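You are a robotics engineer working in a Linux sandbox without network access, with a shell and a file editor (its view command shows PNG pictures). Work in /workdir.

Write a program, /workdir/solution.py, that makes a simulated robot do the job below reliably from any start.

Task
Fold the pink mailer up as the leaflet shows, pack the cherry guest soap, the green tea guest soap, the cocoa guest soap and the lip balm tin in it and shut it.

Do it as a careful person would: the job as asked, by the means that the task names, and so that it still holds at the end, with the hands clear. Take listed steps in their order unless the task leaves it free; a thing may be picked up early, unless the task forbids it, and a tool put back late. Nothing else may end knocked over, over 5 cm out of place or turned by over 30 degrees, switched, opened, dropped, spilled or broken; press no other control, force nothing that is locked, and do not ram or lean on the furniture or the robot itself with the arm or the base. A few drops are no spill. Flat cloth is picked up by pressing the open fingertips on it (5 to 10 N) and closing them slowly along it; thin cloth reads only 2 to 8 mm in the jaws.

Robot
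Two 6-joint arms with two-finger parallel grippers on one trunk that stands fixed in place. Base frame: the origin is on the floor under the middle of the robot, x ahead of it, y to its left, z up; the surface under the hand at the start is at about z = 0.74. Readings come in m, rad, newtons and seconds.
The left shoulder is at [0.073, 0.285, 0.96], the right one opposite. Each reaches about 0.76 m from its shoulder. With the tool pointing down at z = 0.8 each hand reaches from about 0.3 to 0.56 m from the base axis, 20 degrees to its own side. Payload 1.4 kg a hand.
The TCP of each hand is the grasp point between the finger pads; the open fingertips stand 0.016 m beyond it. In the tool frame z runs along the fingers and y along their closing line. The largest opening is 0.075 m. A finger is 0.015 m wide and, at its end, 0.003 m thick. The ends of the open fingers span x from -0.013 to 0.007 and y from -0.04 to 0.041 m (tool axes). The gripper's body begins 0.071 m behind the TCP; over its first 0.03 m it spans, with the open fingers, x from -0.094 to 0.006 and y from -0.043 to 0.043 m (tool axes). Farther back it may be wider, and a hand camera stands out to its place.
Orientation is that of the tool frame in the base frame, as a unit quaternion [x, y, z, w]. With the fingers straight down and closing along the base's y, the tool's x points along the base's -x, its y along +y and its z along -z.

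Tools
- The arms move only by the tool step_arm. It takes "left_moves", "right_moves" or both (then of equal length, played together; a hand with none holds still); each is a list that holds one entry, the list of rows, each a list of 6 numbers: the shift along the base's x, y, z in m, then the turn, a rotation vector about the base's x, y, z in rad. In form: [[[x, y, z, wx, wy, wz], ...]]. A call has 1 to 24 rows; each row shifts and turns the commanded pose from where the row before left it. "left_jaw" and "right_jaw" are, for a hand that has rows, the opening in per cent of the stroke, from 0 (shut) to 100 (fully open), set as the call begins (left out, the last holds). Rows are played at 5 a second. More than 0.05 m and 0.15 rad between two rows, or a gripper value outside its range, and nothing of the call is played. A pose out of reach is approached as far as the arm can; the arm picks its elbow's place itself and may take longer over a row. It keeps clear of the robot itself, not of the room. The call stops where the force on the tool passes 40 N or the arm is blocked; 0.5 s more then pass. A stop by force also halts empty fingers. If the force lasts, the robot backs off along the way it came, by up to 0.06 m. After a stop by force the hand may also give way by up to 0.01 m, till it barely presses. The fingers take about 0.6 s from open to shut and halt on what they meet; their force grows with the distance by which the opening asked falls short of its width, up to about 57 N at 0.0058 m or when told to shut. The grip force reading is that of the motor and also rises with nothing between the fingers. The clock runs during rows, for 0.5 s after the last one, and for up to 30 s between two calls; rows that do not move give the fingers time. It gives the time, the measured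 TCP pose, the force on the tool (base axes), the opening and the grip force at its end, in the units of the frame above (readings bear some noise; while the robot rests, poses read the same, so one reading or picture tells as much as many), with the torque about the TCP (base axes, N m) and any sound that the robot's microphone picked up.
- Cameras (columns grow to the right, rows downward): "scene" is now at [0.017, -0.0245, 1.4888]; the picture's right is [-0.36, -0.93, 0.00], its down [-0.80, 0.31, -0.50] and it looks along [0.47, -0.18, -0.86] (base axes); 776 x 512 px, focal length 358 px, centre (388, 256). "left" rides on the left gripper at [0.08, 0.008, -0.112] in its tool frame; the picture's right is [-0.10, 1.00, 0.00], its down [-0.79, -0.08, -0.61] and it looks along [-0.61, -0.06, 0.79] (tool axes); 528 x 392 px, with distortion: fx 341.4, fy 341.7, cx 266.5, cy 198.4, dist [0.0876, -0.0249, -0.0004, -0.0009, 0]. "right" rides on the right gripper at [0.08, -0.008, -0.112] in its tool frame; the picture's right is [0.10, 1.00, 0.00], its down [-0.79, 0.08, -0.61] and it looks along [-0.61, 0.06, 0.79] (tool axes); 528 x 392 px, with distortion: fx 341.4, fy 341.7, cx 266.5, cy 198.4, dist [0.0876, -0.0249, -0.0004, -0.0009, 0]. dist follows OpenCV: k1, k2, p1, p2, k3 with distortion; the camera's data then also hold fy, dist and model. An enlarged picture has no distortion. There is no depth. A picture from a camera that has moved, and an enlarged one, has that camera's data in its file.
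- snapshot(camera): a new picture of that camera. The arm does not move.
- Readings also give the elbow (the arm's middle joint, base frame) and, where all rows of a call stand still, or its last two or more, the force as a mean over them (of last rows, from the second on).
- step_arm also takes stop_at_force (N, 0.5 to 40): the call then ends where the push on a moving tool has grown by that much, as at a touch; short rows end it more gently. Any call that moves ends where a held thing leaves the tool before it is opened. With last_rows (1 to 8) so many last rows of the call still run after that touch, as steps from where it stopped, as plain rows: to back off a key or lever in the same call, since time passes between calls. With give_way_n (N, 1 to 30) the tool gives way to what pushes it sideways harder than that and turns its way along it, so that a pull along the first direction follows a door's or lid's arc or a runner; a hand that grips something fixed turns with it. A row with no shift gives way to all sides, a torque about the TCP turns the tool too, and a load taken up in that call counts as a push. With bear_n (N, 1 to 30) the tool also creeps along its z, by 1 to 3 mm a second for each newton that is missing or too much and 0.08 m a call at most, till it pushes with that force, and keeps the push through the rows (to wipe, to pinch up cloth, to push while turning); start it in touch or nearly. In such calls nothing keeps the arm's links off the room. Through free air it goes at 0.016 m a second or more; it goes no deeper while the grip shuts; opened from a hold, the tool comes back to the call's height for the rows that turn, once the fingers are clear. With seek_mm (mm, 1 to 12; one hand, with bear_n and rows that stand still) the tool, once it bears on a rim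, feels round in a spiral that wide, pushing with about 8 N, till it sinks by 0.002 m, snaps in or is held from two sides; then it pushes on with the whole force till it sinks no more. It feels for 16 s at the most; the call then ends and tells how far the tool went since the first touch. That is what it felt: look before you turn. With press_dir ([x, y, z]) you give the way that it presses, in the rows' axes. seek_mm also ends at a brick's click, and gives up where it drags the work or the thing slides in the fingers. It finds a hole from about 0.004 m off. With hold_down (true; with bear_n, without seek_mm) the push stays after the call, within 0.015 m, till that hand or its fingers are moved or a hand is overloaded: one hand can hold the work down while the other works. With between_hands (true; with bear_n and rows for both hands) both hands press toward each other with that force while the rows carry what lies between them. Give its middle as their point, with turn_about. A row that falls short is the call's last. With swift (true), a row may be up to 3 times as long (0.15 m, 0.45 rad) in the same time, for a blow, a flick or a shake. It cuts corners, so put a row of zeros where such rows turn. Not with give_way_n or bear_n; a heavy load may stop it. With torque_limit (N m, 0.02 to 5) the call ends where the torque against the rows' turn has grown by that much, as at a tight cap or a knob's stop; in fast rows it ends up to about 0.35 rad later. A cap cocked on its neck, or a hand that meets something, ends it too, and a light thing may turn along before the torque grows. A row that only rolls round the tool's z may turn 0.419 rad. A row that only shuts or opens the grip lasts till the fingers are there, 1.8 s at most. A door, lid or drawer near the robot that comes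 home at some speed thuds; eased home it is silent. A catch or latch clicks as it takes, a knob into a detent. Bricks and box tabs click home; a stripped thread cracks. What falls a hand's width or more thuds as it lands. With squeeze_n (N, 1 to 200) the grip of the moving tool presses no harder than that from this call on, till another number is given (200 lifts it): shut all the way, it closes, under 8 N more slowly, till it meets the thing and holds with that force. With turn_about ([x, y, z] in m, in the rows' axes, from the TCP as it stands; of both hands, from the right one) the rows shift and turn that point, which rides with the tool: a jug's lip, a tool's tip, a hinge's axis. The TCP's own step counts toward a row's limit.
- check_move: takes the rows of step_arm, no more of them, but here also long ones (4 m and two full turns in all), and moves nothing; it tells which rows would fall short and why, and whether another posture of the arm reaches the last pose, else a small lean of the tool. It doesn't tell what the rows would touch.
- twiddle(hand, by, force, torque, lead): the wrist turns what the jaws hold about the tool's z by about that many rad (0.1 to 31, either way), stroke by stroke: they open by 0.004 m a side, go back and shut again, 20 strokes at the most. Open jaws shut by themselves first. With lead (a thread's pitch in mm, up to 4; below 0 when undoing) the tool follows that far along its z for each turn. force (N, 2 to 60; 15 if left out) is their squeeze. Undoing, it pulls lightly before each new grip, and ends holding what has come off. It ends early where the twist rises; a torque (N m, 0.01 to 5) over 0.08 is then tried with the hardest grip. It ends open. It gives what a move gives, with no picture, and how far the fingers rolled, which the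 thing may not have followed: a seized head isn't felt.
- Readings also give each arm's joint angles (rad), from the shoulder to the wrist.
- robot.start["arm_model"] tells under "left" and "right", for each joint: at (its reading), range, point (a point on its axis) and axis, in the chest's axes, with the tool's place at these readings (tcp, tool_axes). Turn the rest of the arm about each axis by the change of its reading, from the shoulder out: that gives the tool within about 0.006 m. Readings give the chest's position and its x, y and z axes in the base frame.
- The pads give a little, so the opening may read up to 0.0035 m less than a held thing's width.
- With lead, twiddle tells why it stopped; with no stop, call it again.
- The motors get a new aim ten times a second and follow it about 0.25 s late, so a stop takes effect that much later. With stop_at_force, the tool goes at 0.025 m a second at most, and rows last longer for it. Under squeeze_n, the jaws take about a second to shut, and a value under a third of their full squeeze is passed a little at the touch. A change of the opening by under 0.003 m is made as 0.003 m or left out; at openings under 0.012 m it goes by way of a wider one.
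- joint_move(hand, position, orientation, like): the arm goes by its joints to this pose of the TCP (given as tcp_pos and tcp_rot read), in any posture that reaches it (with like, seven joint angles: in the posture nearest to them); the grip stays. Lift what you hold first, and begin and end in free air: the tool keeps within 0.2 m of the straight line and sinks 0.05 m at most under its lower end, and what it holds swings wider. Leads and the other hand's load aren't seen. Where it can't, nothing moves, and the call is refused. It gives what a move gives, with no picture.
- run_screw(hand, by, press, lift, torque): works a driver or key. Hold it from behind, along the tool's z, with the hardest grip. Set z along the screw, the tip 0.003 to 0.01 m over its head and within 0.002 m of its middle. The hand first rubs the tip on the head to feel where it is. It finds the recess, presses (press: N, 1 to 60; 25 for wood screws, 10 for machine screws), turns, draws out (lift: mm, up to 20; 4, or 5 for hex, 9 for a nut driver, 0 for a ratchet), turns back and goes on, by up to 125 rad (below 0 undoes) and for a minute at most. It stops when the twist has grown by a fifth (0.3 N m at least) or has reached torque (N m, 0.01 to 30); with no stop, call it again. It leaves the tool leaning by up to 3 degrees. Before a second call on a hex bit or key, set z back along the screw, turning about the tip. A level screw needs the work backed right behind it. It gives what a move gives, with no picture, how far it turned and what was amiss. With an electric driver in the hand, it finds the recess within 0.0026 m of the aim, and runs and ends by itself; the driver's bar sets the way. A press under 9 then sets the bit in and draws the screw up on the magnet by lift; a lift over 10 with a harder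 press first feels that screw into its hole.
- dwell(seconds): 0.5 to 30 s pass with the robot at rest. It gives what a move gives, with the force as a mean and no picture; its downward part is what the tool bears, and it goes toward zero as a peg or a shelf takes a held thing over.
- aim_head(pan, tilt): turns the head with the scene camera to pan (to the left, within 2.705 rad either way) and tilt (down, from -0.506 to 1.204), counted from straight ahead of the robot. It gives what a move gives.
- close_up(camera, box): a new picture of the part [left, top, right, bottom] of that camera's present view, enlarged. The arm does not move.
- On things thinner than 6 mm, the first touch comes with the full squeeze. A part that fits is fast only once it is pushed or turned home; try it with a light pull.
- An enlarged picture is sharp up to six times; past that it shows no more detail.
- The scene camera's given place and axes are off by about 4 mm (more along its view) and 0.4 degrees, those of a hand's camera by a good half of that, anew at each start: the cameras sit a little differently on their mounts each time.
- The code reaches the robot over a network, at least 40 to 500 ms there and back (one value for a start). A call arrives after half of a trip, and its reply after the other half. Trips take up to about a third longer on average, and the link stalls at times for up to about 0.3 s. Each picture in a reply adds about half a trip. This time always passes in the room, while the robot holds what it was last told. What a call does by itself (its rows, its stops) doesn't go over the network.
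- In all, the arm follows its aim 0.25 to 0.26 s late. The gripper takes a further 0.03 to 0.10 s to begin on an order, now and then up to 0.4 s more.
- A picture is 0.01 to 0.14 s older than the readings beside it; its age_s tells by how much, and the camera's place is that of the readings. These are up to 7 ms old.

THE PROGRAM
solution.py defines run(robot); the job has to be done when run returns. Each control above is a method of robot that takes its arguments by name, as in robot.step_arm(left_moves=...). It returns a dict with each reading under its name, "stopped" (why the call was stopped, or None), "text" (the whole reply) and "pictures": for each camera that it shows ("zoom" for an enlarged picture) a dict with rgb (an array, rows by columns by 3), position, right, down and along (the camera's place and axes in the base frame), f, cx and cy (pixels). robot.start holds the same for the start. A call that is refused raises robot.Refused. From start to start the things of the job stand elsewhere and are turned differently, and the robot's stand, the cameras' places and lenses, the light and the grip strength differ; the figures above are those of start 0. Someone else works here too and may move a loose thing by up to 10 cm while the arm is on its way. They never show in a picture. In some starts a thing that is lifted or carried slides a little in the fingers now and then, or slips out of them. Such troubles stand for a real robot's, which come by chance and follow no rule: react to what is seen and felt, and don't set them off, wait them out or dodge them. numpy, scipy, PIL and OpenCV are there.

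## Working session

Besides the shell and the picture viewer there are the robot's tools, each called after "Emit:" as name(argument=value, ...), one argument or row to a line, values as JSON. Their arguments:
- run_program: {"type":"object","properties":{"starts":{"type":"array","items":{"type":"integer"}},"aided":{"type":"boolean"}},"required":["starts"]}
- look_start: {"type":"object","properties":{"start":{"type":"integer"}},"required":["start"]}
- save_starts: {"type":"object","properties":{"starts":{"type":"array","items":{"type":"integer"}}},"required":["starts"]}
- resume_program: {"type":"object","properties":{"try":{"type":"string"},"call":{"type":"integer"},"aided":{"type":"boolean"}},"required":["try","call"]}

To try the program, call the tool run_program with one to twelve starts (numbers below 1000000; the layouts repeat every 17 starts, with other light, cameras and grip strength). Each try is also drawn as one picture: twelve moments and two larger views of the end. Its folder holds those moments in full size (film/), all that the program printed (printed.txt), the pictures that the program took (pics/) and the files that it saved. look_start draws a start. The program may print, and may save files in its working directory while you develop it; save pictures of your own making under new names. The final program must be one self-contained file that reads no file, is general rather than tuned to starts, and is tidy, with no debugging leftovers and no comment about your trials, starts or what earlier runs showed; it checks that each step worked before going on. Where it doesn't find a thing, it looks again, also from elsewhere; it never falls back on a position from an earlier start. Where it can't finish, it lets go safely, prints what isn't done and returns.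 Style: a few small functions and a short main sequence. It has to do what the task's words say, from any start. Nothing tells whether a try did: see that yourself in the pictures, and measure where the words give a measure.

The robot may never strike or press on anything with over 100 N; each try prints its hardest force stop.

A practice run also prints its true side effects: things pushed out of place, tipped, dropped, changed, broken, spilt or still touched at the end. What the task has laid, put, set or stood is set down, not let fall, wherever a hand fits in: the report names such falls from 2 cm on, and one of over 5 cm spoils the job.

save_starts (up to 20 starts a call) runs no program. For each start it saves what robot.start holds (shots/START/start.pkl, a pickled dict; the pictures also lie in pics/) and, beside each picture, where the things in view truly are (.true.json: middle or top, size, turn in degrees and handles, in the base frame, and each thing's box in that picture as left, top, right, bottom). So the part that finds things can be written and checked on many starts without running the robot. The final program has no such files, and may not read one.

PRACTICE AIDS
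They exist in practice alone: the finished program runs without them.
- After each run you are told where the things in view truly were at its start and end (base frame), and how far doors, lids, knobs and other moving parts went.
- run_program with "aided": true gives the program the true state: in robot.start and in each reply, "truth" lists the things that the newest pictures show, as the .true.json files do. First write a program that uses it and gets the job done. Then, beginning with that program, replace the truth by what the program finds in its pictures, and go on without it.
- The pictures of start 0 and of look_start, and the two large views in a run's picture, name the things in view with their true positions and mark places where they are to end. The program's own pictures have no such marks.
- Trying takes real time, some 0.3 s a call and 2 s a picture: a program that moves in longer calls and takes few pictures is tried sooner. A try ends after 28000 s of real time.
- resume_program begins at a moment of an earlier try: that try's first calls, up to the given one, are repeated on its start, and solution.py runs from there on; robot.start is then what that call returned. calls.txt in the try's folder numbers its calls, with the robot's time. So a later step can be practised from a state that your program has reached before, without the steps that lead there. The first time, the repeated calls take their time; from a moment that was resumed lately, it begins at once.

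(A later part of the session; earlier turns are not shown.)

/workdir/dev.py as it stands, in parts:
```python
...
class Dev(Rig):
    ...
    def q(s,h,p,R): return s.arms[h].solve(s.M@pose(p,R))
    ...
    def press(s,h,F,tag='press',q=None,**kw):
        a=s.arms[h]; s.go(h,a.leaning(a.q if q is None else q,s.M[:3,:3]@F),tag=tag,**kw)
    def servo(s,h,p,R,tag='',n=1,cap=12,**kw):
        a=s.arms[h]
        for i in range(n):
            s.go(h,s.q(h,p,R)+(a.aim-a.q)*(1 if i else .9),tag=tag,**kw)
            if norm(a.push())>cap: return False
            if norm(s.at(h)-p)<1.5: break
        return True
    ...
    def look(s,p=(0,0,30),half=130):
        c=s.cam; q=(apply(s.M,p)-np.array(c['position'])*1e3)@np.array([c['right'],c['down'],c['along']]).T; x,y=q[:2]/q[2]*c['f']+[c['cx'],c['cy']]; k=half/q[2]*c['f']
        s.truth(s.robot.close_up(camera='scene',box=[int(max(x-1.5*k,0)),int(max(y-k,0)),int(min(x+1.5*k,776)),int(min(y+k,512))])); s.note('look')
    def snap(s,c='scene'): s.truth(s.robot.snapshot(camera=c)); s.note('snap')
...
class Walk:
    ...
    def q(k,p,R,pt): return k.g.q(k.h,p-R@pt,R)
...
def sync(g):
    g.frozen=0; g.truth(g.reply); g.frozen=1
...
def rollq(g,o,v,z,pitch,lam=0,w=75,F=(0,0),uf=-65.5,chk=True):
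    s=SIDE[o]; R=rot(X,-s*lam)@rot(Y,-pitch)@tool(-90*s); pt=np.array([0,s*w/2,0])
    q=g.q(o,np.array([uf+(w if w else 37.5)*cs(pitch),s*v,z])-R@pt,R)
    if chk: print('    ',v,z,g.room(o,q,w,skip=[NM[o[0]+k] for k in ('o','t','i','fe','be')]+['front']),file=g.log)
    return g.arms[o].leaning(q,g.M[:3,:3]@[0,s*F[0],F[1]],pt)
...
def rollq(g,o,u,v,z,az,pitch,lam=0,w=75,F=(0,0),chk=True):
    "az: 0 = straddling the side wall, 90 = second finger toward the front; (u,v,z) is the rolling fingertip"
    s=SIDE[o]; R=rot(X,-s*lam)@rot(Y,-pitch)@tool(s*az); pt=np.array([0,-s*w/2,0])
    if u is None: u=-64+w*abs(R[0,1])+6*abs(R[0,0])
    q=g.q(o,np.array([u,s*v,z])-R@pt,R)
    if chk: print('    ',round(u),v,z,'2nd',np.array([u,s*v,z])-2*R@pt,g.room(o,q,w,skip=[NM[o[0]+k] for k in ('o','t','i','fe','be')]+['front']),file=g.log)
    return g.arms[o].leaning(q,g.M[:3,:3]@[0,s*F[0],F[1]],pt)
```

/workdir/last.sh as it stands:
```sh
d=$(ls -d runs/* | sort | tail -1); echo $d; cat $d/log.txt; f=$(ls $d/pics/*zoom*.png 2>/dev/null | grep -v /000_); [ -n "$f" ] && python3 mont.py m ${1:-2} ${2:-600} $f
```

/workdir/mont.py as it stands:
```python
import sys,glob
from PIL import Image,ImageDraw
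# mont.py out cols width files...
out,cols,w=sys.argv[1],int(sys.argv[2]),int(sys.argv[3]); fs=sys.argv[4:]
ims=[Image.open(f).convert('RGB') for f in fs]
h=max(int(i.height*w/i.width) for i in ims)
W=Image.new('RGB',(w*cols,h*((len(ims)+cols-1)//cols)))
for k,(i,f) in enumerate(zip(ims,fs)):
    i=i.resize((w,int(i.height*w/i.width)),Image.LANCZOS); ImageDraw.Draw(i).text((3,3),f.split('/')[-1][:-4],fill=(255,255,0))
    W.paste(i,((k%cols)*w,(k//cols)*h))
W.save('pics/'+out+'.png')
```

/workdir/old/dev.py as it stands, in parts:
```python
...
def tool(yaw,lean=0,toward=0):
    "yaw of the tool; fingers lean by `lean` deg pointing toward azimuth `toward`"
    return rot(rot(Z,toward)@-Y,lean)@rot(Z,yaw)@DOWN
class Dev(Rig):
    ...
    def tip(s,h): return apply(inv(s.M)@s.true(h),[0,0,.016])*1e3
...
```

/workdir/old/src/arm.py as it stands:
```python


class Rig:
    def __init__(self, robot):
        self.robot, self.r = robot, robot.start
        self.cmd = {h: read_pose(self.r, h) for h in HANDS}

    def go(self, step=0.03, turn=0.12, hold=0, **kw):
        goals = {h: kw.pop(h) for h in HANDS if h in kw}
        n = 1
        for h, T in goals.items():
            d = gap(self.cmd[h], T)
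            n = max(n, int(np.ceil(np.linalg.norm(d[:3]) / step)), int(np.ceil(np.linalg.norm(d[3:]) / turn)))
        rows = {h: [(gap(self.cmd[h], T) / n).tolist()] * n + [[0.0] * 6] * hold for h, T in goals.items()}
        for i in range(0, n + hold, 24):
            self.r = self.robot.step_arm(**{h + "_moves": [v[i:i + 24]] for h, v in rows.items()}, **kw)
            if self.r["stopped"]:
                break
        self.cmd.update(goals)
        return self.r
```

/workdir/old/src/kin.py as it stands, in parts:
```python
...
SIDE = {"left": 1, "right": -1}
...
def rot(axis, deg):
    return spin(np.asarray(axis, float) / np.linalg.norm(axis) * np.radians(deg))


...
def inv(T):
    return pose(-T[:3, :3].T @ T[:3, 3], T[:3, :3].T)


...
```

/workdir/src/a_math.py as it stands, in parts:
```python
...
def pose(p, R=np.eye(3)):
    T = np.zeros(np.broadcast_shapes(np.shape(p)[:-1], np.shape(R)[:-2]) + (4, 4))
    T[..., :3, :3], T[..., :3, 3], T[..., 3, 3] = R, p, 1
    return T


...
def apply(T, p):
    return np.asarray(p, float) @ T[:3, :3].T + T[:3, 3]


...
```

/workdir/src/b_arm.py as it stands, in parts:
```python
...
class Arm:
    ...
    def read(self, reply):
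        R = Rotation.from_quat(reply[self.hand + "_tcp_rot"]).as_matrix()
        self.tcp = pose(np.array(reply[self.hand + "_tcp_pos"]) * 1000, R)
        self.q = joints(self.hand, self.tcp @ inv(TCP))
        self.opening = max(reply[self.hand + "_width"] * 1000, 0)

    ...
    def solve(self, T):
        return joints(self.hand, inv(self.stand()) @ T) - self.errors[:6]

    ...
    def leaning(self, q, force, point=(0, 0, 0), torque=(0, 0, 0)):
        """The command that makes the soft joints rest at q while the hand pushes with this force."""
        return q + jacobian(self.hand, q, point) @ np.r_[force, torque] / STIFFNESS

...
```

Emit:
resume_program(
  try="runs/083_start14",
  call=139,
  aided=true,
)

```text
start 14: the program ran to its end; ended at 233 s after 15 calls; force stops 0; side effects: mailer right back ear is still touched; picture: runs/086_start14/film.png
truly, at the start (base frame, m): pink mailer middle [0.412, -0.109, 0.741], turned -109.0 degrees; cherry guest soap middle [0.509, 0.232, 0.757], turned 64.0 degrees; pink mailer inside top [0.416, -0.11, 0.743], turned -109.0 degrees; green tea guest soap middle [0.419, 0.276, 0.757], turned 64.0 degrees; cocoa guest soap middle [0.371, -0.4, 0.757], turned -90.0 degrees; lip balm tin middle [0.471, -0.4, 0.757], turned -90.0 degrees; pink mailer right outer wall middle [0.367, -0.236, 0.741], turned to 0.0 degrees (shut 90.0, open 0.0); pink mailer right wall top middle [0.356, -0.269, 0.741], turned to 0.0 degrees (shut 90.0, open 0.0); pink mailer right inner wall middle [0.344, -0.302, 0.741], turned to 0.0 degrees (shut 90.0, open 0.0); pink mailer right back ear middle [0.458, -0.261, 0.741], turned to 0.0 degrees (shut 90.0, open 0.0); pink mailer right front ear middle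 [0.28, -0.199, 0.741], turned to -0.0 degrees (shut 90.0, open 0.0); sample board middle [0.421, -0.4, 0.744], turned -90.0 degrees; pink mailer back wall middle [0.502, -0.14, 0.741], turned to -0.0 degrees (shut 90.0, open 0.0); pink mailer front wall middle [0.322, -0.077, 0.741], turned to 0.0 degrees (shut 90.0, open 0.0); pink mailer right lid wing middle [0.554, -0.281, 0.741], turned to 0.0 degrees (shut 90.0, open 0.0); pink mailer left front ear middle [0.365, 0.044, 0.741], turned to -0.0 degrees (shut 90.0, open 0.0)
truly, at the end (base frame, m): pink mailer middle [0.417, -0.1, 0.741], turned -109.0 degrees; green tea guest soap middle [0.419, 0.276, 0.757], turned 64.0 degrees; cocoa guest soap middle [0.371, -0.4, 0.757], turned -90.0 degrees; lip balm tin middle [0.471, -0.4, 0.757], turned -90.0 degrees; pink mailer right back ear middle [0.419, -0.224, 0.772], turned to 54.6 degrees (shut 90.0, open 0.0); pink mailer right outer wall middle [0.374, -0.228, 0.744], turned to 3.9 degrees (shut 90.0, open 0.0); pink mailer right wall top middle [0.363, -0.261, 0.746], turned to 1.0 degrees (shut 90.0, open 0.0); pink mailer right front ear middle [0.337, -0.198, 0.774], turned to 51.6 degrees (shut 90.0, open 0.0); pink mailer left wall top middle [0.449, -0.005, 0.806], turned to 73.7 degrees (shut 90.0, open 0.0); pink mailer left front ear middle [0.412, 0.007, 0.775], turned to 89.7 degrees (shut 90.0, open 0.0); pink mailer right inner wall middle [0.352, -0.293, 0.75], turned to 1.1 degrees (shut 90.0, open 0.0); pink mailer left inner wall middle [0.448, -0.009, 0.775], turned to 105.4 degrees (shut 90.0, open 0.0); pink mailer left outer wall middle [0.45, -0.002, 0.773], turned to 89.8 degrees (shut 90.0, open 0.0); pink mailer right lid wing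 middle [0.441, -0.23, 0.868], turned to 1.3 degrees (shut 90.0, open 0.0); pink mailer left lid wing middle [0.515, -0.011, 0.868], turned to 0.2 degrees (shut 90.0, open 0.0); pink mailer front wall middle [0.353, -0.079, 0.773], turned to 83.5 degrees (shut 90.0, open 0.0)
truly, parts that move: pink mailer right outer wall turns from 90 (shut) to 0 (open) degrees: 0 at the start, 0 to 4.2 on the way, 3.9 at the end; pink mailer right wall top turns from 90 (shut) to 0 (open) degrees: 0 at the start, 0 to 1 on the way, 1 at the end; pink mailer right inner wall turns from 90 (shut) to 0 (open) degrees: 0 at the start, 0 to 1.1 on the way, 1.1 at the end; pink mailer right back ear turns from 90 (shut) to 0 (open) degrees: 0 at the start, 0 to 54.6 on the way, 54.6 at the end; pink mailer right front ear turns from 90 (shut) to 0 (open) degrees: -0 at the start, -0 to 51.6 on the way, 51.6 at the end; pink mailer back wall turns from 90 (shut) to 0 (open) degrees: -0 at the start, -0 to -0 on the way, -0 at the end; pink mailer front wall turns from 90 (shut) to 0 (open) degrees: 0 at the start, 0 to 83.6 on the way, 83.5 at the end; pink mailer right lid wing turns from 90 (shut) to 0 (open) degrees: 0 at the start, 0 to 1.3 on the way, 1.3 at the end
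```

```bash
cd /workdir && sh last.sh 1 800
```

```text
runs/086_start14
140 open l[-16.1 100.1  20.2] P[-0.3  0.3  1.5] w12.9/0 li=107.2 M([0.418, -0.1, 0.741], -109.0, 0)
         [89.8, 69.4, 107.2, 89.6]
141 S10 l[-16.6 100.5  19.9] P[-0.3  0.1  1.4] w8.9/20 li=110.3 M([0.418, -0.101, 0.742], -109.0, 0)
         [90.0, 69.7, 110.3, 89.6]
142 push l[-17.8 100.5  17.6] P[  2.3  -0.4 -12.5] w8.9/19  M([0.418, -0.101, 0.741], -109.0, 0)
         [90.0, 69.9, 110.2, 89.6]
143 open l[-18.2 101.8  16.9] P[-1.1  0.2  3.4] w12.9/0 li=109.4
         [89.9, 69.3, 109.4, 89.6]
144 S13 l[-18.3 101.5  17. ] P[-0.9  0.2  3.2] w9.2/8 li=110.3 M([0.418, -0.1, 0.742], -109.0, 0)
         [90.0, 69.7, 110.3, 89.6]
145 push l[-20.8 100.2  12.7] P[  1.8  -0.2 -13.5] w9.2/8 li=107.2 lt=73 M([0.417, -0.1, 0.741], -109.0, 0)
         [90.0, 73.0, 107.2, 89.6]
146 open l[-19.3 101.1  16.3] P[-0.4  0.1  2.3] w13.2/0 li=105.9 M([0.418, -0.1, 0.741], -109.0, 0)
         [89.9, 73.1, 105.9, 89.6]
147 S18 l[-19.2 100.7  17.1] P[0.  0.1 1.5] w8.9/25 li=106.6 lt=73.6 M([0.417, -0.1, 0.742], -109.0, 0)
         [90.0, 73.6, 106.6, 89.6]
149 push l[-21.8  99.4  13. ] P[  2.   -0.2 -18. ] w8.9/25  M([0.417, -0.1, 0.741], -109.0, 0)
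         [90.0, 73.7, 106.5, 89.6]
150  l[-19.7  99.7  16.1] P[ 0.1 -0.1 -0.8] w8.9/24  M([0.417, -0.1, 0.742], -109.0, 0)
151 open l[-19.1 100.8  16.6] P[ 0.1 -0.2 -0.9] w29.8/0 li=105.4 M([0.417, -0.1, 0.741], -109.0, 0)
152 snap  
153 up l[-49.9  96.7  94.2] P[-0.3  0.3  0.8] w29.8/0 
154 snap  
```

```bash
cd /workdir && cat > solution.py <<'E'
exec(open('/workdir/dev.py').read())
def run(robot):
    g=Dev(robot,14,('086_start14',153)); o='left'; h='right'; arm=g.arms[o]; s=SIDE[o]; sync(g); a=g.arms[h]
    P=lambda *k,**kw:rollq(g,o,*k,chk=False,**kw)
    S=lambda:print('        ',[g.seen.get('left '+k) for k in ('outer','top','inner','front ear')],[k for k in g.reply if k not in g.robot.start],file=g.log)
    R=rot(Y,-20)@tool(70)
    g.go(o,g.q(o,(-10,99,90),R),jaw=0,squeeze_n=200); g.servo(o,(-10,99,76),R,n=2)
    for N in (3,6,10,15,20,26):
        g.go(o,arm.leaning(g.q(o,(-10,99,67),R),[0,0,-N]),step=4,turn=.03,rest=1,tag=f'N{N}'); S()
        if g.angles['left top']>87: break
    print(g.reply['text'],file=g.log)
    g.go(o,g.q(o,(-20,99,110),R)); S(); g.look((0,60,50),110)
E
```

```text
(no output)
```

Emit:
resume_program(
  try="runs/086_start14",
  call=153,
  aided=true,
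)

```text
start 14: the program ran to its end; ended at 250 s after 10 calls; force stops 0; side effects: mailer right back ear is still touched; picture: runs/087_start14/film.png
truly, at the start (base frame, m): pink mailer middle [0.412, -0.109, 0.741], turned -109.0 degrees; cherry guest soap middle [0.509, 0.232, 0.757], turned 64.0 degrees; pink mailer inside top [0.416, -0.11, 0.743], turned -109.0 degrees; green tea guest soap middle [0.419, 0.276, 0.757], turned 64.0 degrees; cocoa guest soap middle [0.371, -0.4, 0.757], turned -90.0 degrees; lip balm tin middle [0.471, -0.4, 0.757], turned -90.0 degrees; pink mailer right outer wall middle [0.367, -0.236, 0.741], turned to 0.0 degrees (shut 90.0, open 0.0); pink mailer right wall top middle [0.356, -0.269, 0.741], turned to 0.0 degrees (shut 90.0, open 0.0); pink mailer right inner wall middle [0.344, -0.302, 0.741], turned to 0.0 degrees (shut 90.0, open 0.0); pink mailer right back ear middle [0.458, -0.261, 0.741], turned to 0.0 degrees (shut 90.0, open 0.0); pink mailer right front ear middle [0.28, -0.199, 0.741], turned to -0.0 degrees (shut 90.0, open 0.0); sample board middle [0.421, -0.4, 0.744], turned -90.0 degrees; pink mailer back wall middle [0.502, -0.14, 0.741], turned to -0.0 degrees (shut 90.0, open 0.0); pink mailer front wall middle [0.322, -0.077, 0.741], turned to 0.0 degrees (shut 90.0, open 0.0); pink mailer right lid wing middle [0.554, -0.281, 0.741], turned to 0.0 degrees (shut 90.0, open 0.0); pink mailer left front ear middle [0.365, 0.044, 0.741], turned to -0.0 degrees (shut 90.0, open 0.0)
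truly, at the end (base frame, m): pink mailer middle [0.417, -0.1, 0.741], turned -108.0 degrees; cherry guest soap middle [0.509, 0.233, 0.757], turned 66.0 degrees; green tea guest soap middle [0.419, 0.276, 0.757], turned 64.0 degrees; cocoa guest soap middle [0.371, -0.4, 0.757], turned -90.0 degrees; lip balm tin middle [0.471, -0.4, 0.757], turned -90.0 degrees; pink mailer right back ear middle [0.419, -0.223, 0.772], turned to 54.6 degrees (shut 90.0, open 0.0); pink mailer right outer wall middle [0.374, -0.228, 0.744], turned to 3.8 degrees (shut 90.0, open 0.0); pink mailer right wall top middle [0.363, -0.261, 0.746], turned to 1.0 degrees (shut 90.0, open 0.0); pink mailer left wall top middle [0.448, -0.005, 0.804], turned to 91.9 degrees (shut 90.0, open 0.0); pink mailer right front ear middle [0.338, -0.198, 0.773], turned to 51.6 degrees (shut 90.0, open 0.0); pink mailer right inner wall middle [0.353, -0.293, 0.749], turned to 1.1 degrees (shut 90.0, open 0.0); pink mailer left front ear middle [0.413, 0.007, 0.774], turned to 89.5 degrees (shut 90.0, open 0.0); pink mailer left outer wall middle [0.449, -0.002, 0.773], turned to 89.6 degrees (shut 90.0, open 0.0); pink mailer left inner wall middle [0.447, -0.008, 0.773], turned to 87.4 degrees (shut 90.0, open 0.0); pink mailer left lid wing middle [0.514, -0.011, 0.868], turned to 0.2 degrees (shut 90.0, open 0.0); pink mailer right lid wing middle [0.441, -0.23, 0.868], turned to 1.3 degrees (shut 90.0, open 0.0)
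truly, parts that move: pink mailer right outer wall turns from 90 (shut) to 0 (open) degrees: 0 at the start, 0 to 4.2 on the way, 3.8 at the end; pink mailer right wall top turns from 90 (shut) to 0 (open) degrees: 0 at the start, 0 to 1 on the way, 1 at the end; pink mailer right inner wall turns from 90 (shut) to 0 (open) degrees: 0 at the start, 0 to 1.1 on the way, 1.1 at the end; pink mailer right back ear turns from 90 (shut) to 0 (open) degrees: 0 at the start, 0 to 54.6 on the way, 54.6 at the end; pink mailer right front ear turns from 90 (shut) to 0 (open) degrees: -0 at the start, -0 to 51.6 on the way, 51.6 at the end; pink mailer back wall turns from 90 (shut) to 0 (open) degrees: -0 at the start, -0 to -0 on the way, -0 at the end; pink mailer front wall turns from 90 (shut) to 0 (open) degrees: 0 at the start, 0 to 86.2 on the way, 86.2 at the end; pink mailer right lid wing turns from 90 (shut) to 0 (open) degrees: 0 at the start, 0 to 1.3 on the way, 1.3 at the end
```

```bash
cd /workdir && sh last.sh 1 800 | cut -c1-220
```

```text
runs/087_start14
154  l[-8.9 96.1 95.8] P[ 0.8 -0.5 -1.6] LID=-0.4 M([0.417, -0.1, 0.741], -109.0, 0)
155  l[-11.4  98.8  76.7] P[ 0.3 -0.3 -0.6] 
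156  l[-12.3 100.6  71.9] P[-0.4  0.1  1.1] 
157 N3 l[-14.6 100.9  65.9] P[ 0.7 -0.4 -3.4] lt=74.6 li=104.5
         [89.8, 74.6, 104.5, 89.9] []
158 N6 l[-15.1 101.4  64.8] P[ 0.4 -0.2 -6. ] lt=77.7 li=101.5 F=83.7
         [89.7, 77.7, 101.5, 89.9] []
159 N10 l[-15.7 101.   63.1] P[ 0.2 -0.1 -9.4] lt=80.3 li=98.9 lfe=89.5 lo=89.6 F=86.1 [heard: click, click]
         [89.6, 80.3, 98.9, 89.5] ['heard']
160 N15 l[-18.3 100.6  61.7] P[  0.2   0.  -14.3] lt=82.6 li=96.7
         [89.7, 82.6, 96.7, 89.5] []
161 N20 l[-18.9 101.4  59.5] P[ -0.1   0.2 -19. ] lt=93 ro=3.8 li=87.4
         [89.7, 93.0, 87.4, 89.6] []
clock: 248.4
left_tcp_pos: [0.4261, -0.0018, 0.8194]
left_tcp_rot: [-0.41, 0.897, -0.111, 0.121]
left_force: [-1.9, 0.3, 17.7]
left_moment: [-0.05, -0.11, 0.01]
left_width: 0.0
left_finger_force: 44.8
left_joint angles: [0.634, 0.649, 0.0, 1.649, 0.531, 1.672, 1.473]
left_elbow: [0.205, 0.194, 1.1699]
right_tcp_pos: [0.3941, -0.232, 0.7679]
right_tcp_rot: [-0.16, 0.873, 0.082, 0.454]
right_force: [1.1, -1.4, 2.6]
right_moment: [0.15, -0.03, -0.04]
right_width: 0.0021
right_finger_force: 59.1
right_joint angles: [0.127, 0.485, 0.0, 2.78, -1.07, 1.382, -0.138]
right_elbow: [0.2019, -0.282, 1.193]
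left joints allow a turn about the tool's z of: [3.665, -0.524]
chest position: [-0.0004, 0.0002, 0.96]
chest axes: [[1.0, 0.0, 0.0003], [0.0, 1.0, 0.0], [-0.0003, 0.0, 1.0]]
162  l[-23.6 101.3 100.6] P[-0.6  0.6  2.4] lt=91.9 M([0.417, -0.1, 0.741], -108.0, 0)
         [89.6, 91.9, 87.4, 89.5] []
163 look  
```

View /workdir/pics/m.png

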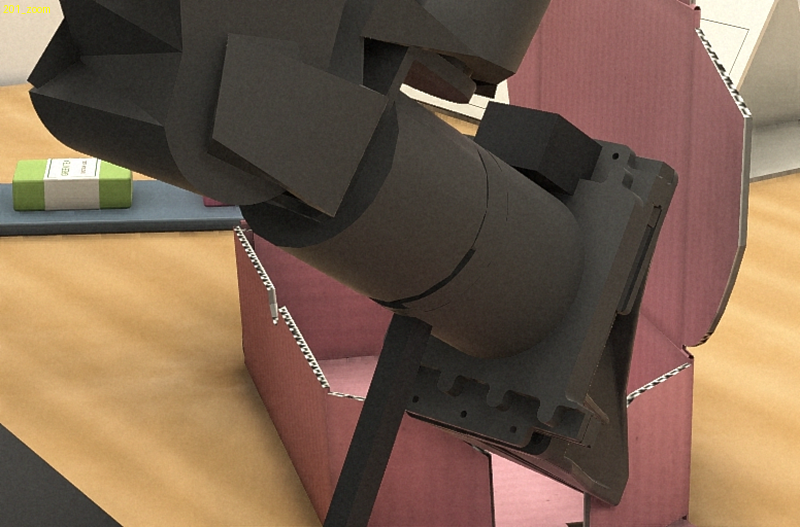

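```bash
cd /workdir && cat > solution.py <<'E'
exec(open('/workdir/dev.py').read())
def run(robot):
    g=Dev(robot,14,('083_start14',133)); o='left'; h='right'; arm=g.arms[o]; s=SIDE[o]; sync(g); a=g.arms[h]
    P=lambda *k,**kw:rollq(g,o,*k,**kw)
    S=lambda:print('        ',[g.seen.get('left '+k) for k in ('outer','top','inner','front ear')],file=g.log)
    g.go(o,P(10,68,28,0,35,0,48,(1,-1)),P(28,68,28,0,47,0,48,(1,-1)),step=8,tag='pitch'); g.look((0,60,60),140)
    g.go(o,P(28,80,26,0,47,0,30,(1,-1)),jaw=30,step=6,squeeze_n=200)
    g.go(o,P(28,95,24,0,47,0,10,(0,-1)),jaw=6,step=6,rest=3,tag='shut'); S()
    g.go(o,jaw=8,rest=4,tag='ease'); S()
    for z,N in ((20,8),(16,14),(12,18),(9,22),(7,26)):
        g.go(o,P(28,95,z,0,47,0,10,(0,-N),chk=False),step=4,turn=.03,rest=1,tag=f'N{N}'); S()
        if g.angles['left top']>87: break
    g.look((0,60,60),140)
    g.go(o,arm.q); g.go(o,jaw=30,rest=3,tag='open');  g.snap()
    g.go(o,arm.solve(pose([0,0,70])@arm.tip()),tag='up'); g.snap()
E
```

```text
(no output)
```

Emit:
resume_program(
  try="runs/083_start14",
  call=133,
  aided=true,
)

```text
start 14: the program ran to its end; ended at 230 s after 17 calls; force stops 0; side effects: mailer right back ear is still touched; picture: runs/088_start14/film.png
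truly, at the start (base frame, m): pink mailer middle [0.412, -0.109, 0.741], turned -109.0 degrees; cherry guest soap middle [0.509, 0.232, 0.757], turned 64.0 degrees; pink mailer inside top [0.416, -0.11, 0.743], turned -109.0 degrees; green tea guest soap middle [0.419, 0.276, 0.757], turned 64.0 degrees; cocoa guest soap middle [0.371, -0.4, 0.757], turned -90.0 degrees; lip balm tin middle [0.471, -0.4, 0.757], turned -90.0 degrees; pink mailer right outer wall middle [0.367, -0.236, 0.741], turned to 0.0 degrees (shut 90.0, open 0.0); pink mailer right wall top middle [0.356, -0.269, 0.741], turned to 0.0 degrees (shut 90.0, open 0.0); pink mailer right inner wall middle [0.344, -0.302, 0.741], turned to 0.0 degrees (shut 90.0, open 0.0); pink mailer right back ear middle [0.458, -0.261, 0.741], turned to 0.0 degrees (shut 90.0, open 0.0); pink mailer right front ear middle [0.28, -0.199, 0.741], turned to -0.0 degrees (shut 90.0, open 0.0); sample board middle [0.421, -0.4, 0.744], turned -90.0 degrees; pink mailer back wall middle [0.502, -0.14, 0.741], turned to -0.0 degrees (shut 90.0, open 0.0); pink mailer front wall middle [0.322, -0.077, 0.741], turned to 0.0 degrees (shut 90.0, open 0.0); pink mailer right lid wing middle [0.554, -0.281, 0.741], turned to 0.0 degrees (shut 90.0, open 0.0); pink mailer left front ear middle [0.365, 0.044, 0.741], turned to -0.0 degrees (shut 90.0, open 0.0)
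truly, at the end (base frame, m): pink mailer middle [0.43, -0.102, 0.742], turned -114.0 degrees; cherry guest soap middle [0.509, 0.233, 0.757], turned 66.0 degrees; pink mailer inside top [0.434, -0.103, 0.743], turned -114.0 degrees; green tea guest soap middle [0.419, 0.276, 0.757], turned 64.0 degrees; cocoa guest soap middle [0.371, -0.4, 0.757], turned -90.0 degrees; lip balm tin middle [0.471, -0.4, 0.757], turned -90.0 degrees; pink mailer right back ear middle [0.42, -0.227, 0.772], turned to 50.3 degrees (shut 90.0, open 0.0); pink mailer left wall top middle [0.471, -0.01, 0.806], turned to 75.6 degrees (shut 90.0, open 0.0); pink mailer left front ear middle [0.435, 0.005, 0.775], turned to 89.8 degrees (shut 90.0, open 0.0); pink mailer right outer wall middle [0.375, -0.225, 0.744], turned to 3.6 degrees (shut 90.0, open 0.0); pink mailer left inner wall middle [0.469, -0.014, 0.775], turned to 103.5 degrees (shut 90.0, open 0.0); pink mailer left outer wall middle [0.472, -0.007, 0.773], turned to 89.7 degrees (shut 90.0, open 0.0); pink mailer right wall top middle [0.361, -0.257, 0.746], turned to 1.0 degrees (shut 90.0, open 0.0); pink mailer right front ear middle [0.341, -0.191, 0.774], turned to 51.6 degrees (shut 90.0, open 0.0); pink mailer right inner wall middle [0.347, -0.288, 0.749], turned to 1.0 degrees (shut 90.0, open 0.0); pink mailer right lid wing middle [0.442, -0.233, 0.869], turned to 1.3 degrees (shut 90.0, open 0.0)
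truly, parts that move: pink mailer right outer wall turns from 90 (shut) to 0 (open) degrees: 0 at the start, 0 to 4.5 on the way, 3.6 at the end; pink mailer right wall top turns from 90 (shut) to 0 (open) degrees: 0 at the start, 0 to 1 on the way, 1 at the end; pink mailer right inner wall turns from 90 (shut) to 0 (open) degrees: 0 at the start, 0 to 1.1 on the way, 1 at the end; pink mailer right back ear turns from 90 (shut) to 0 (open) degrees: 0 at the start, 0 to 55.7 on the way, 50.3 at the end; pink mailer right front ear turns from 90 (shut) to 0 (open) degrees: -0 at the start, -0 to 51.6 on the way, 51.6 at the end; pink mailer back wall turns from 90 (shut) to 0 (open) degrees: -0 at the start, -0 to 89.6 on the way, 89.6 at the end; pink mailer front wall turns from 90 (shut) to 0 (open) degrees: 0 at the start, 0 to 85.3 on the way, 84.6 at the end; pink mailer right lid wing turns from 90 (shut) to 0 (open) degrees: 0 at the start, 0 to 1.3 on the way, 1.3 at the end
```

```bash
cd /workdir && sh last.sh 2 700 | cut -c1-220
```

```text
runs/088_start14
     10 68 28 2nd [ 10. 116.  28.] [ 68.7 135.   55.1  14.6 152.4]
     28 68 28 2nd [ 28. 116.  28.] [ 68.2 142.3  40.   20.8 152.9]
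134 pitch l[18.5 93.8 11. ] P[-1.8  1.7  3.8] w48.4/4 li=53.8 rbe=47.4 ro=3.6 lt=91 M([0.43, -0.095, 0.741], -115.0, 0)
135 look  
     28 80 26 2nd [ 28. 110.  26.] [ 67.7 143.3  38.   20.8 156.6]
136  l[17.1 96.9 10.5] P[-0.7  1.5  2.5] w30.1/2 li=73 lo=88.9 rbe=49.4 lt=88.7 M([0.429, -0.099, 0.742], -114.0, 0)
     28 95 24 2nd [ 28. 105.  24.] [ 67.1 144.9  36.   20.8 161.5]
137 shut l[18.2 98.7 11.3] P[-0.2  1.   2.5] w15.8/52 lo=89.6 li=100.6 lfe=90 rbe=50.2 lt=72.7 M([0.43, -0.101, 0.741], -114.0, 0)
         [89.6, 72.7, 100.6, 90.0]
138 ease l[18.2 98.7 11.3] P[-0.5  1.1  2.9] w15.1/48 li=101.8 lt=72.1
         [89.6, 72.1, 101.8, 89.9]
139 N8 l[16.3 99.4  8.9] P[ 0.2  1.2 -4.8] w13.7/39 li=104.4 lt=70.9 M([0.43, -0.101, 0.742], -114.0, 0)
         [89.6, 70.9, 104.4, 89.7]
140 N14 l[14.1 99.4  6.7] P[  1.4   1.1 -12.5] w12.4/31 li=106.4 lt=70.2
         [89.7, 70.2, 106.4, 89.8]
141 N18 l[ 10.9 100.3   3.6] P[  3.    1.  -18.4] w11.7/27 li=107.2
         [89.8, 70.2, 107.2, 89.8]
142 N22 l[16.8 99.3 10. ] P[0. 0. 0.] w11.1/24 li=108.1 STOP stopped in row 10 (left hand): the arm was blocked; the commanded pose is now the measured one
         [89.8, 69.9, 108.1, 89.8]
144 N26 l[ 17.1 101.3   8.4] P[0. 0. 0.] w9.5/14 lo=90 li=104.8 lfe=89.6 lt=75.5 M([0.43, -0.102, 0.742], -114.0, 0) STOP stopped in row 24 (left hand): the arm was blocked; the commanded pose is now the measured one
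         [90.0, 75.5, 104.8, 89.6]
145 look  
146  l[ 17.4 100.8   9.2] P[ 0.2  0.1 -0.2] w9.5/14 
147 open l[ 17.7 100.7  10.2] P[ 0.6 -0.  -0.7] w30.4/0 li=103.5
148 snap  
149 up l[  4.  105.6  57.7] P[-3.5  0.5  6.9] w30.4/0 
150 snap  
```

View /workdir/pics/m.png

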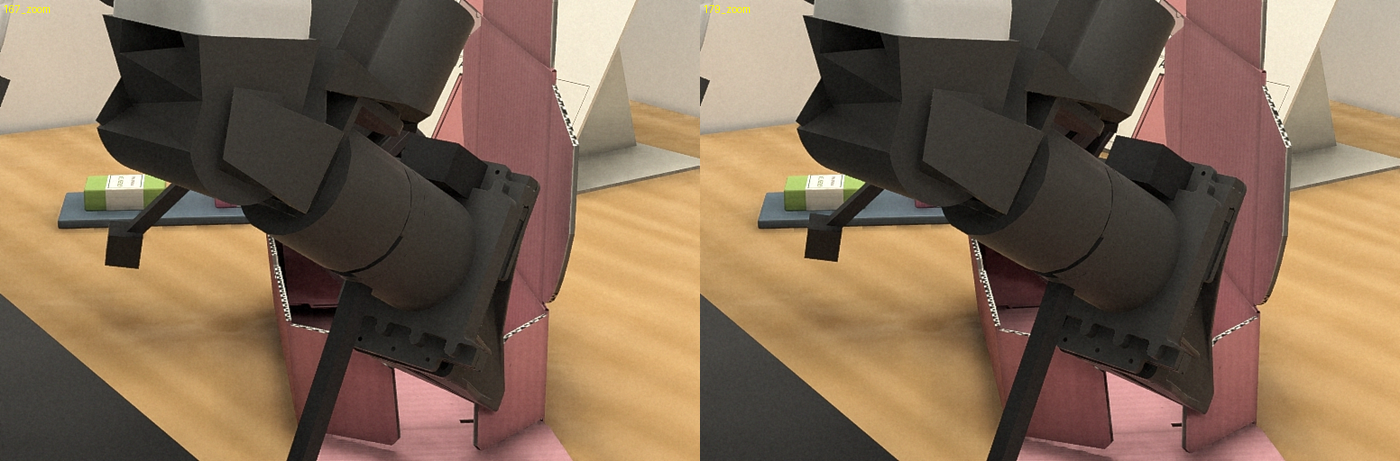

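```bash
cd /workdir && ls runs/088_start14/film | head -20; python3 mont.py m2 2 700 $(ls runs/088_start14/film/* | tail -4)
```

```text
00_186s.png
01_197s.png
02_197s.png
03_209s.png
04_209s.png
05_220s.png
06_220s.png
07_229s.png
08_229s.png
09_230s.png
10_230s.png
11_230s.png
```

```bash
cd /workdir; grep -v '^   ' runs/080_start14/log.txt | cut -c1-170
```

```text
109 turn l[-38.2 139.   93.1] P[ 1.  -1.4 -0.9] li=4.7 lt=5.4 lfe=81.3 lo=69.4 lbe=77 M([0.41, -0.102, 0.741], -110.0, 0)
110  l[-43.6 110.3  80.1] P[ 0.1 -1.2 -0.9] w74.7/0 r[-62.4 -73.3  35.9] P[-1.3 -2.6 -0. ] w2.5/59 rfe=51.9 lfe=89.5 lo=89.1 F=87.7 ro=6.7 lbe=89.2 M([0.413, -0.1, 0.741]
111 look  
112  l[-37.7  92.4  82.5] P[-0.4 -2.1 -1.8] w74.7/1 r[-61.7 -73.   36.3] P[-1.1 -1.1 -1.1] w2.5/59 li=13.2 lt=18.6 lfe=90.1 lo=90.4 F=88.8 ro=5.1 lbe=93.2
113  l[-39.1  76.8  69.1] P[ 0.  -2.2 -4.4] w74.8/1 r[-61.2 -73.2  36. ] P[-0.8 -0.9 -3.2] w2.5/59 li=15.8 lt=42.7 F=89.3 ro=4.6 lbe=99.8
114  l[-39.2  74.3  63.2] P[ 0.8 -2.  -6.7] w74.8/1 r[-61.  -73.5  35.8] P[-1.  -2.4 -2.2] w2.5/59 li=26.1 lt=41.3 lbe=101
115 look  
116  r[-61.3 -71.9  36.8] P[ 0.2  0.1 -0.7] w2.5/59 lt=41.7
117  r[-62.1 -72.8  36.2] P[ 0.3  0.3 -1. ] w20.6/0 F=82.5 ro=13.1 lbe=101.4
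118 let go r[-69.5 -74.4  81.8] P[-0.2 -1.   1.8] w20.6/0 lt=42.3 M([0.413, -0.101, 0.741], -109.0, 0)
119 snap  li=26.6
120  r[  39.3 -146.    79.6] P[ 0.1  0.8 -1.3] w30.4/0 li=27.1
121  r[  49.9 -123.6   41.7] P[ 0.9  1.5 -2.3] w30.4/0 lt=42.7
122 grip r[  50.1 -123.3   41.7] P[ 0.9  1.2 -1.9] w2.1/59 rbe=54.1 ro=13.5 M([0.413, -0.1, 0.742], -109.0, 0)
123 erect r[  34.3 -122.2   28.7] P[ 1.5  0.  -3.3] w2.1/59 rbe=55.9 ro=4.7 li=29.4 lt=48.9 F=81.8 M([0.415, -0.1, 0.742], -107.0, 0)
124 look  lo=90 M([0.414, -0.1, 0.741], -107.0, 0)
125  l[-43.9  71.   54.5] P[-0.3 -0.6 -4. ] w70.1/1 lt=54.7 F=82.4
126  l[-45.3  71.8  51.2] P[ 1.  -1.  -5.1] w66.0/0 li=32 lt=65.2 lo=90.4 F=82.9 M([0.415, -0.1, 0.741], -107.0, 0)
127  l[-45.4  70.7  39.8] P[ 0.1  0.5 -3.1] w60.1/0 li=35.5 lt=87.7 F=84.2
128  l[-45.3  74.1  34.2] P[-0.6  1.4 -0.9] w57.1/0 lfe=89.4 li=38.6 lt=94.7 lo=88.7 F=85.2
129 look  
130  l[-50.6  81.   33. ] P[-1.1  1.9  0.2] w75.0/0 li=40.6
131 straddle l[ -9.  113.6  38.6] P[-0.1  1.  -4.7] w75.0/0 rbe=43.9 ro=3.5 lt=91.2 li=35.1 lo=87.8 lbe=89.4 M([0.439, -0.097, 0.741], -119.0, 0)
132 look  
```

```bash
cd /workdir && cat > solution.py <<'E'
exec(open('/workdir/dev.py').read())
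def run(robot):
    g=Dev(robot,14,('080_start14',128)); o='left'; h='right'; arm=g.arms[o]; s=SIDE[o]; sync(g); a=g.arms[h]
    P=lambda *k,**kw:rollq(g,o,*k,chk=False,**kw)
    def S(): T=inv(g.M)@arm.tip(); print('        ',[g.seen.get('left '+k) for k in ('outer','top','inner')],'palm',apply(T,[6,0,-87]),'pitch',np.degrees(np.arccos(-T[2,2])).round(1),file=g.log)
    g.go(o,P(0,62,46,70,14,0,75,(0,-1)),jaw=75,step=8); S()
    g.go(o,*[P(u,62,48,az,p,0,75,(0,-1)) for u,az,p in ((6,55,20),(12,40,28),(18,25,36),(22,10,44),(24,0,50))],tag='straddle'); S(); sync(g)
    for v,z,w in ((64,36,62),(70,30,46),(79,27,31)):
        g.go(o,P(24,v,z,0,50,0,w,(0,-1)),jaw=w,step=6); S()
    sync(g)
    g.go(o,P(24,95,26,0,50,0,10,(0,0)),jaw=5,step=6,rest=3,tag='shut'); S()
    g.go(o,jaw=8.3,rest=5,tag='ease'); S()
    q0=arm.q; T0=arm.tip()
    for dz,N in ((6,5),(10,9),(13,13),(15,16)):
        g.go(o,arm.leaning(arm.solve(pose([0,0,-dz])@T0),[0,0,-N],[6,0,-87]),step=4,turn=.03,rest=1,tag=f'N{N}'); S()
        if g.angles['left top']>87: break
    g.go(o,arm.q); g.go(o,jaw=30,rest=3,tag='open');  g.snap()
    g.go(o,arm.solve(pose([0,0,70])@arm.tip()),tag='up'); g.snap()
E
```

```text
(no output)
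```

Emit:
resume_program(
  try="runs/080_start14",
  call=128,
  aided=true,
)

```text
start 14: the program ran to its end; ended at 217 s after 16 calls; force stops 0; side effects: mailer left front ear is still touched; mailer right back ear is still touched; picture: runs/089_start14/film.png
truly, at the start (base frame, m): pink mailer middle [0.412, -0.109, 0.741], turned -109.0 degrees; cherry guest soap middle [0.509, 0.232, 0.757], turned 64.0 degrees; pink mailer inside top [0.416, -0.11, 0.743], turned -109.0 degrees; green tea guest soap middle [0.419, 0.276, 0.757], turned 64.0 degrees; cocoa guest soap middle [0.371, -0.4, 0.757], turned -90.0 degrees; lip balm tin middle [0.471, -0.4, 0.757], turned -90.0 degrees; pink mailer right outer wall middle [0.367, -0.236, 0.741], turned to 0.0 degrees (shut 90.0, open 0.0); pink mailer right wall top middle [0.356, -0.269, 0.741], turned to 0.0 degrees (shut 90.0, open 0.0); pink mailer right inner wall middle [0.344, -0.302, 0.741], turned to 0.0 degrees (shut 90.0, open 0.0); pink mailer right back ear middle [0.458, -0.261, 0.741], turned to 0.0 degrees (shut 90.0, open 0.0); pink mailer right front ear middle [0.28, -0.199, 0.741], turned to -0.0 degrees (shut 90.0, open 0.0); sample board middle [0.421, -0.4, 0.744], turned -90.0 degrees; pink mailer back wall middle [0.502, -0.14, 0.741], turned to -0.0 degrees (shut 90.0, open 0.0); pink mailer front wall middle [0.322, -0.077, 0.741], turned to 0.0 degrees (shut 90.0, open 0.0); pink mailer right lid wing middle [0.554, -0.281, 0.741], turned to 0.0 degrees (shut 90.0, open 0.0); pink mailer left front ear middle [0.365, 0.044, 0.741], turned to -0.0 degrees (shut 90.0, open 0.0)
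truly, at the end (base frame, m): pink mailer middle [0.498, -0.139, 0.742], turned -145.0 degrees; pink mailer inside top [0.501, -0.142, 0.743], turned -145.0 degrees; green tea guest soap middle [0.419, 0.276, 0.757], turned 64.0 degrees; cocoa guest soap middle [0.371, -0.4, 0.757], turned -90.0 degrees; lip balm tin middle [0.471, -0.4, 0.757], turned -90.0 degrees; pink mailer right back ear middle [0.424, -0.252, 0.772], turned to 25.8 degrees (shut 90.0, open 0.0); pink mailer left front ear middle [0.552, -0.02, 0.781], turned to 65.1 degrees (shut 90.0, open 0.0); pink mailer right outer wall middle [0.388, -0.216, 0.743], turned to 1.6 degrees (shut 90.0, open 0.0); pink mailer right wall top middle [0.359, -0.236, 0.744], turned to 0.9 degrees (shut 90.0, open 0.0); pink mailer right inner wall middle [0.331, -0.256, 0.746], turned to 1.0 degrees (shut 90.0, open 0.0); pink mailer right lid wing middle [0.438, -0.254, 0.869], turned to 1.3 degrees (shut 90.0, open 0.0); pink mailer left outer wall middle [0.609, -0.061, 0.742], turned to 1.4 degrees (shut 90.0, open 0.0); pink mailer left inner wall middle [0.648, -0.034, 0.777], turned to 16.9 degrees (shut 90.0, open 0.0); pink mailer right front ear middle [0.362, -0.15, 0.779], turned to 51.4 degrees (shut 90.0, open 0.0); pink mailer left wall top middle [0.636, -0.042, 0.746], turned to 49.5 degrees (shut 90.0, open 0.0); pink mailer left back ear middle [0.614, -0.104, 0.771], turned to 59.7 degrees (shut 90.0, open 0.0)
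truly, parts that move: pink mailer right outer wall turns from 90 (shut) to 0 (open) degrees: 0 at the start, 0 to 4.5 on the way, 1.6 at the end; pink mailer right wall top turns from 90 (shut) to 0 (open) degrees: 0 at the start, 0 to 1 on the way, 0.9 at the end; pink mailer right inner wall turns from 90 (shut) to 0 (open) degrees: 0 at the start, 0 to 1.1 on the way, 1 at the end; pink mailer right back ear turns from 90 (shut) to 0 (open) degrees: 0 at the start, 0 to 55.7 on the way, 25.8 at the end; pink mailer right front ear turns from 90 (shut) to 0 (open) degrees: -0 at the start, -0 to 51.6 on the way, 51.4 at the end; pink mailer back wall turns from 90 (shut) to 0 (open) degrees: -0 at the start, -0 to 89.6 on the way, 89.6 at the end; pink mailer front wall turns from 90 (shut) to 0 (open) degrees: 0 at the start, 0 to 85.2 on the way, 46.3 at the end; pink mailer right lid wing turns from 90 (shut) to 0 (open) degrees: 0 at the start, 0 to 1.3 on the way, 1.3 at the end
```

```bash
cd /workdir && sh last.sh 2 700 | cut -c1-220
```

```text
runs/089_start14
129  l[-41.3  71.8  32.2] P[0.2 0.7 0.3] w75.0/0 rbe=55.3 li=32.5 lt=93.3 lo=88.3 M([0.415, -0.1, 0.741], -107.0, 0)
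         [88.3, 93.3, 32.5] palm [-61.9  66.1 116.7] pitch 12.4
130 straddle l[ 16.2 105.4  33. ] P[-2.3  0.3  4.2] w75.0/0 rbe=35.2 lfe=72.6 ro=2.6 F=57.8 lo=50.6 li=16.5 lt=50.5 M([0.456, -0.097, 0.741], -127.0, 0)
         [50.6, 50.5, 16.5] palm [-51.5 104.3  88. ] pitch 47.0
131  l[ 17.1 103.4  32.3] P[ 2.5 -1.2 -2.6] w62.1/1 lfe=75.1 rbe=20.2 ro=2.1 lo=46.7 li=17.1 F=58.3 lt=53.2 M([0.49, -0.109, 0.742], -144.0, 0)
         [46.7, 53.2, 17.1] palm [-52.1  99.9  85.4] pitch 48.6
132  l[ 18.1 106.8  31.5] P[ 5.1 -1.5 -4.9] w46.4/1 lfe=88.8 rbe=21 lt=51 M([0.49, -0.111, 0.742], -143.0, 0)
         [46.8, 51.0, 17.1] palm [-51.1 102.5  84.4] pitch 48.7
133  l[ 19.9 111.7  30.2] P[ 4.5 -2.  -4.8] w31.5/1 lfe=93.9 rbe=22 lo=45.9 lt=52.9 F=57.3 M([0.49, -0.114, 0.742], -143.0, 0)
         [45.9, 52.9, 17.1] palm [-49.8 106.3  82.4] pitch 49.3
134 shut l[-20.2  97.9  32.4] P[0. 0. 0.] w5.0/0 lfe=77.2 rbe=27.3 ro=1.5 lo=42.5 lt=52.4 rfe=51.4 F=56.5 M([0.498, -0.142, 0.742], -145.0, 0) STOP stopped in row 6 (left hand): the held thing left the tool; the commande
         [42.5, 52.4, 16.9] palm [-89.2  86.5  84.5] pitch 49.3
135 ease l[-21.  101.7  32.1] P[-1.1 -1.3  1.6] w8.3/1 lfe=73.5 rbe=26.6 lt=50.3 F=54.4 M([0.498, -0.141, 0.742], -145.0, 0)
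         [42.5, 50.3, 16.9] palm [-89.5  88.4  84.4] pitch 49.2
136 N5 l[-26.7  99.6  16.1] P[-0.3 -0.8 -1.7] w8.3/0 lfe=76 rbe=26.1 F=53.6 M([0.498, -0.139, 0.742], -145.0, 0)
         [42.4, 50.4, 16.9] palm [-93.4  85.6  70.4] pitch 47.5
137 N9 l[-29.1  98.4  10.1] P[ 1.2 -0.5 -5.7] w8.4/1 lfe=78 lo=32.8 F=49.8
         [32.8, 50.2, 16.9] palm [-95.4  84.6  65.1] pitch 47.0
138 N13 l[-29.6  98.7   5.8] P[ 1.5 -0.4 -9. ] w8.5/2 lo=12.5 lt=49.8 F=47.6
         [12.5, 49.8, 16.9] palm [-96.   85.   60.5] pitch 47.1
139 N16 l[-30.4  98.6   2.6] P[  2.1  -0.3 -11.7] w8.9/4 lo=0.1 F=46.4
         [0.1, 49.6, 16.9] palm [-96.7  84.8  57.6] pitch 47.0
140  l[-27.3  99.6   7.2] P[-0.1 -0.2 -0.4] w8.9/4 
141 open l[-26.5 101.6   8.2] P[-1.1 -1.   0.6] w29.8/0 lfe=65.5 lo=1.3
142 snap  
143 up l[-30.7 103.1  63. ] P[-4.3 -2.3  5.4] w29.8/0 lfe=65.1
144 snap  
```

```bash
cd /workdir; cat > solution.py <<'E'
exec(open('/workdir/dev.py').read())
def run(robot):
    g=Dev(robot,14,('080_start14',128)); o='left'; h='right'; arm=g.arms[o]; s=SIDE[o]; sync(g); a=g.arms[h]
    P=lambda *k,**kw:rollq(g,o,*k,chk=False,**kw)
    def S(): T=inv(g.M)@arm.tip(); print('        ',[g.seen.get('left '+k) for k in ('outer','top','inner')],'palm',apply(T,[6,0,-87]),'pitch',np.degrees(np.arccos(-T[2,2])).round(1),file=g.log)
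    g.press(h,[0,0,-11],step=8)
    g.go(o,P(-18,64,43,72,12,0,75,(0,-1)),jaw=75,step=8); S()
    g.go(o,*[P(u,64,44,az,p,0,75,(0,-1)) for u,az,p in ((-18,55,16),(-18,40,20),(-18,25,24),(-18,10,28),(-18,0,30))],tag='straddle'); S(); sync(g)
    g.go(o,*[P(u,62,47,0,p,0,75,(0,0)) for u,p in ((5,40),(28,50))],tag='slide'); S(); sync(g)
    for v,z,w in ((64,36,62),(70,30,46),(79,27,31)):
        g.go(o,P(26,v,z,0,50,0,w,(0,-1)),jaw=w,step=6); S()
    sync(g)
    g.go(o,P(24,95,26,0,50,0,10,(0,0)),jaw=5,step=6,rest=3,tag='shut'); S()
    g.go(o,jaw=8.3,rest=5,tag='ease'); S()
    q0=arm.q; T0=arm.tip()
    for dz,N in ((6,5),(10,9),(13,13),(15,16)):
        g.go(o,arm.leaning(arm.solve(pose([0,0,-dz])@T0),[0,0,-N],[6,0,-87]),step=4,turn=.03,rest=1,tag=f'N{N}'); S()
        if g.angles['left top']>87: break
    g.go(o,arm.q); g.go(o,jaw=30,rest=3,tag='open');  g.snap()
    g.go(o,arm.solve(pose([0,0,70])@arm.tip()),tag='up'); g.snap()
E
```

```text
(no output)
```

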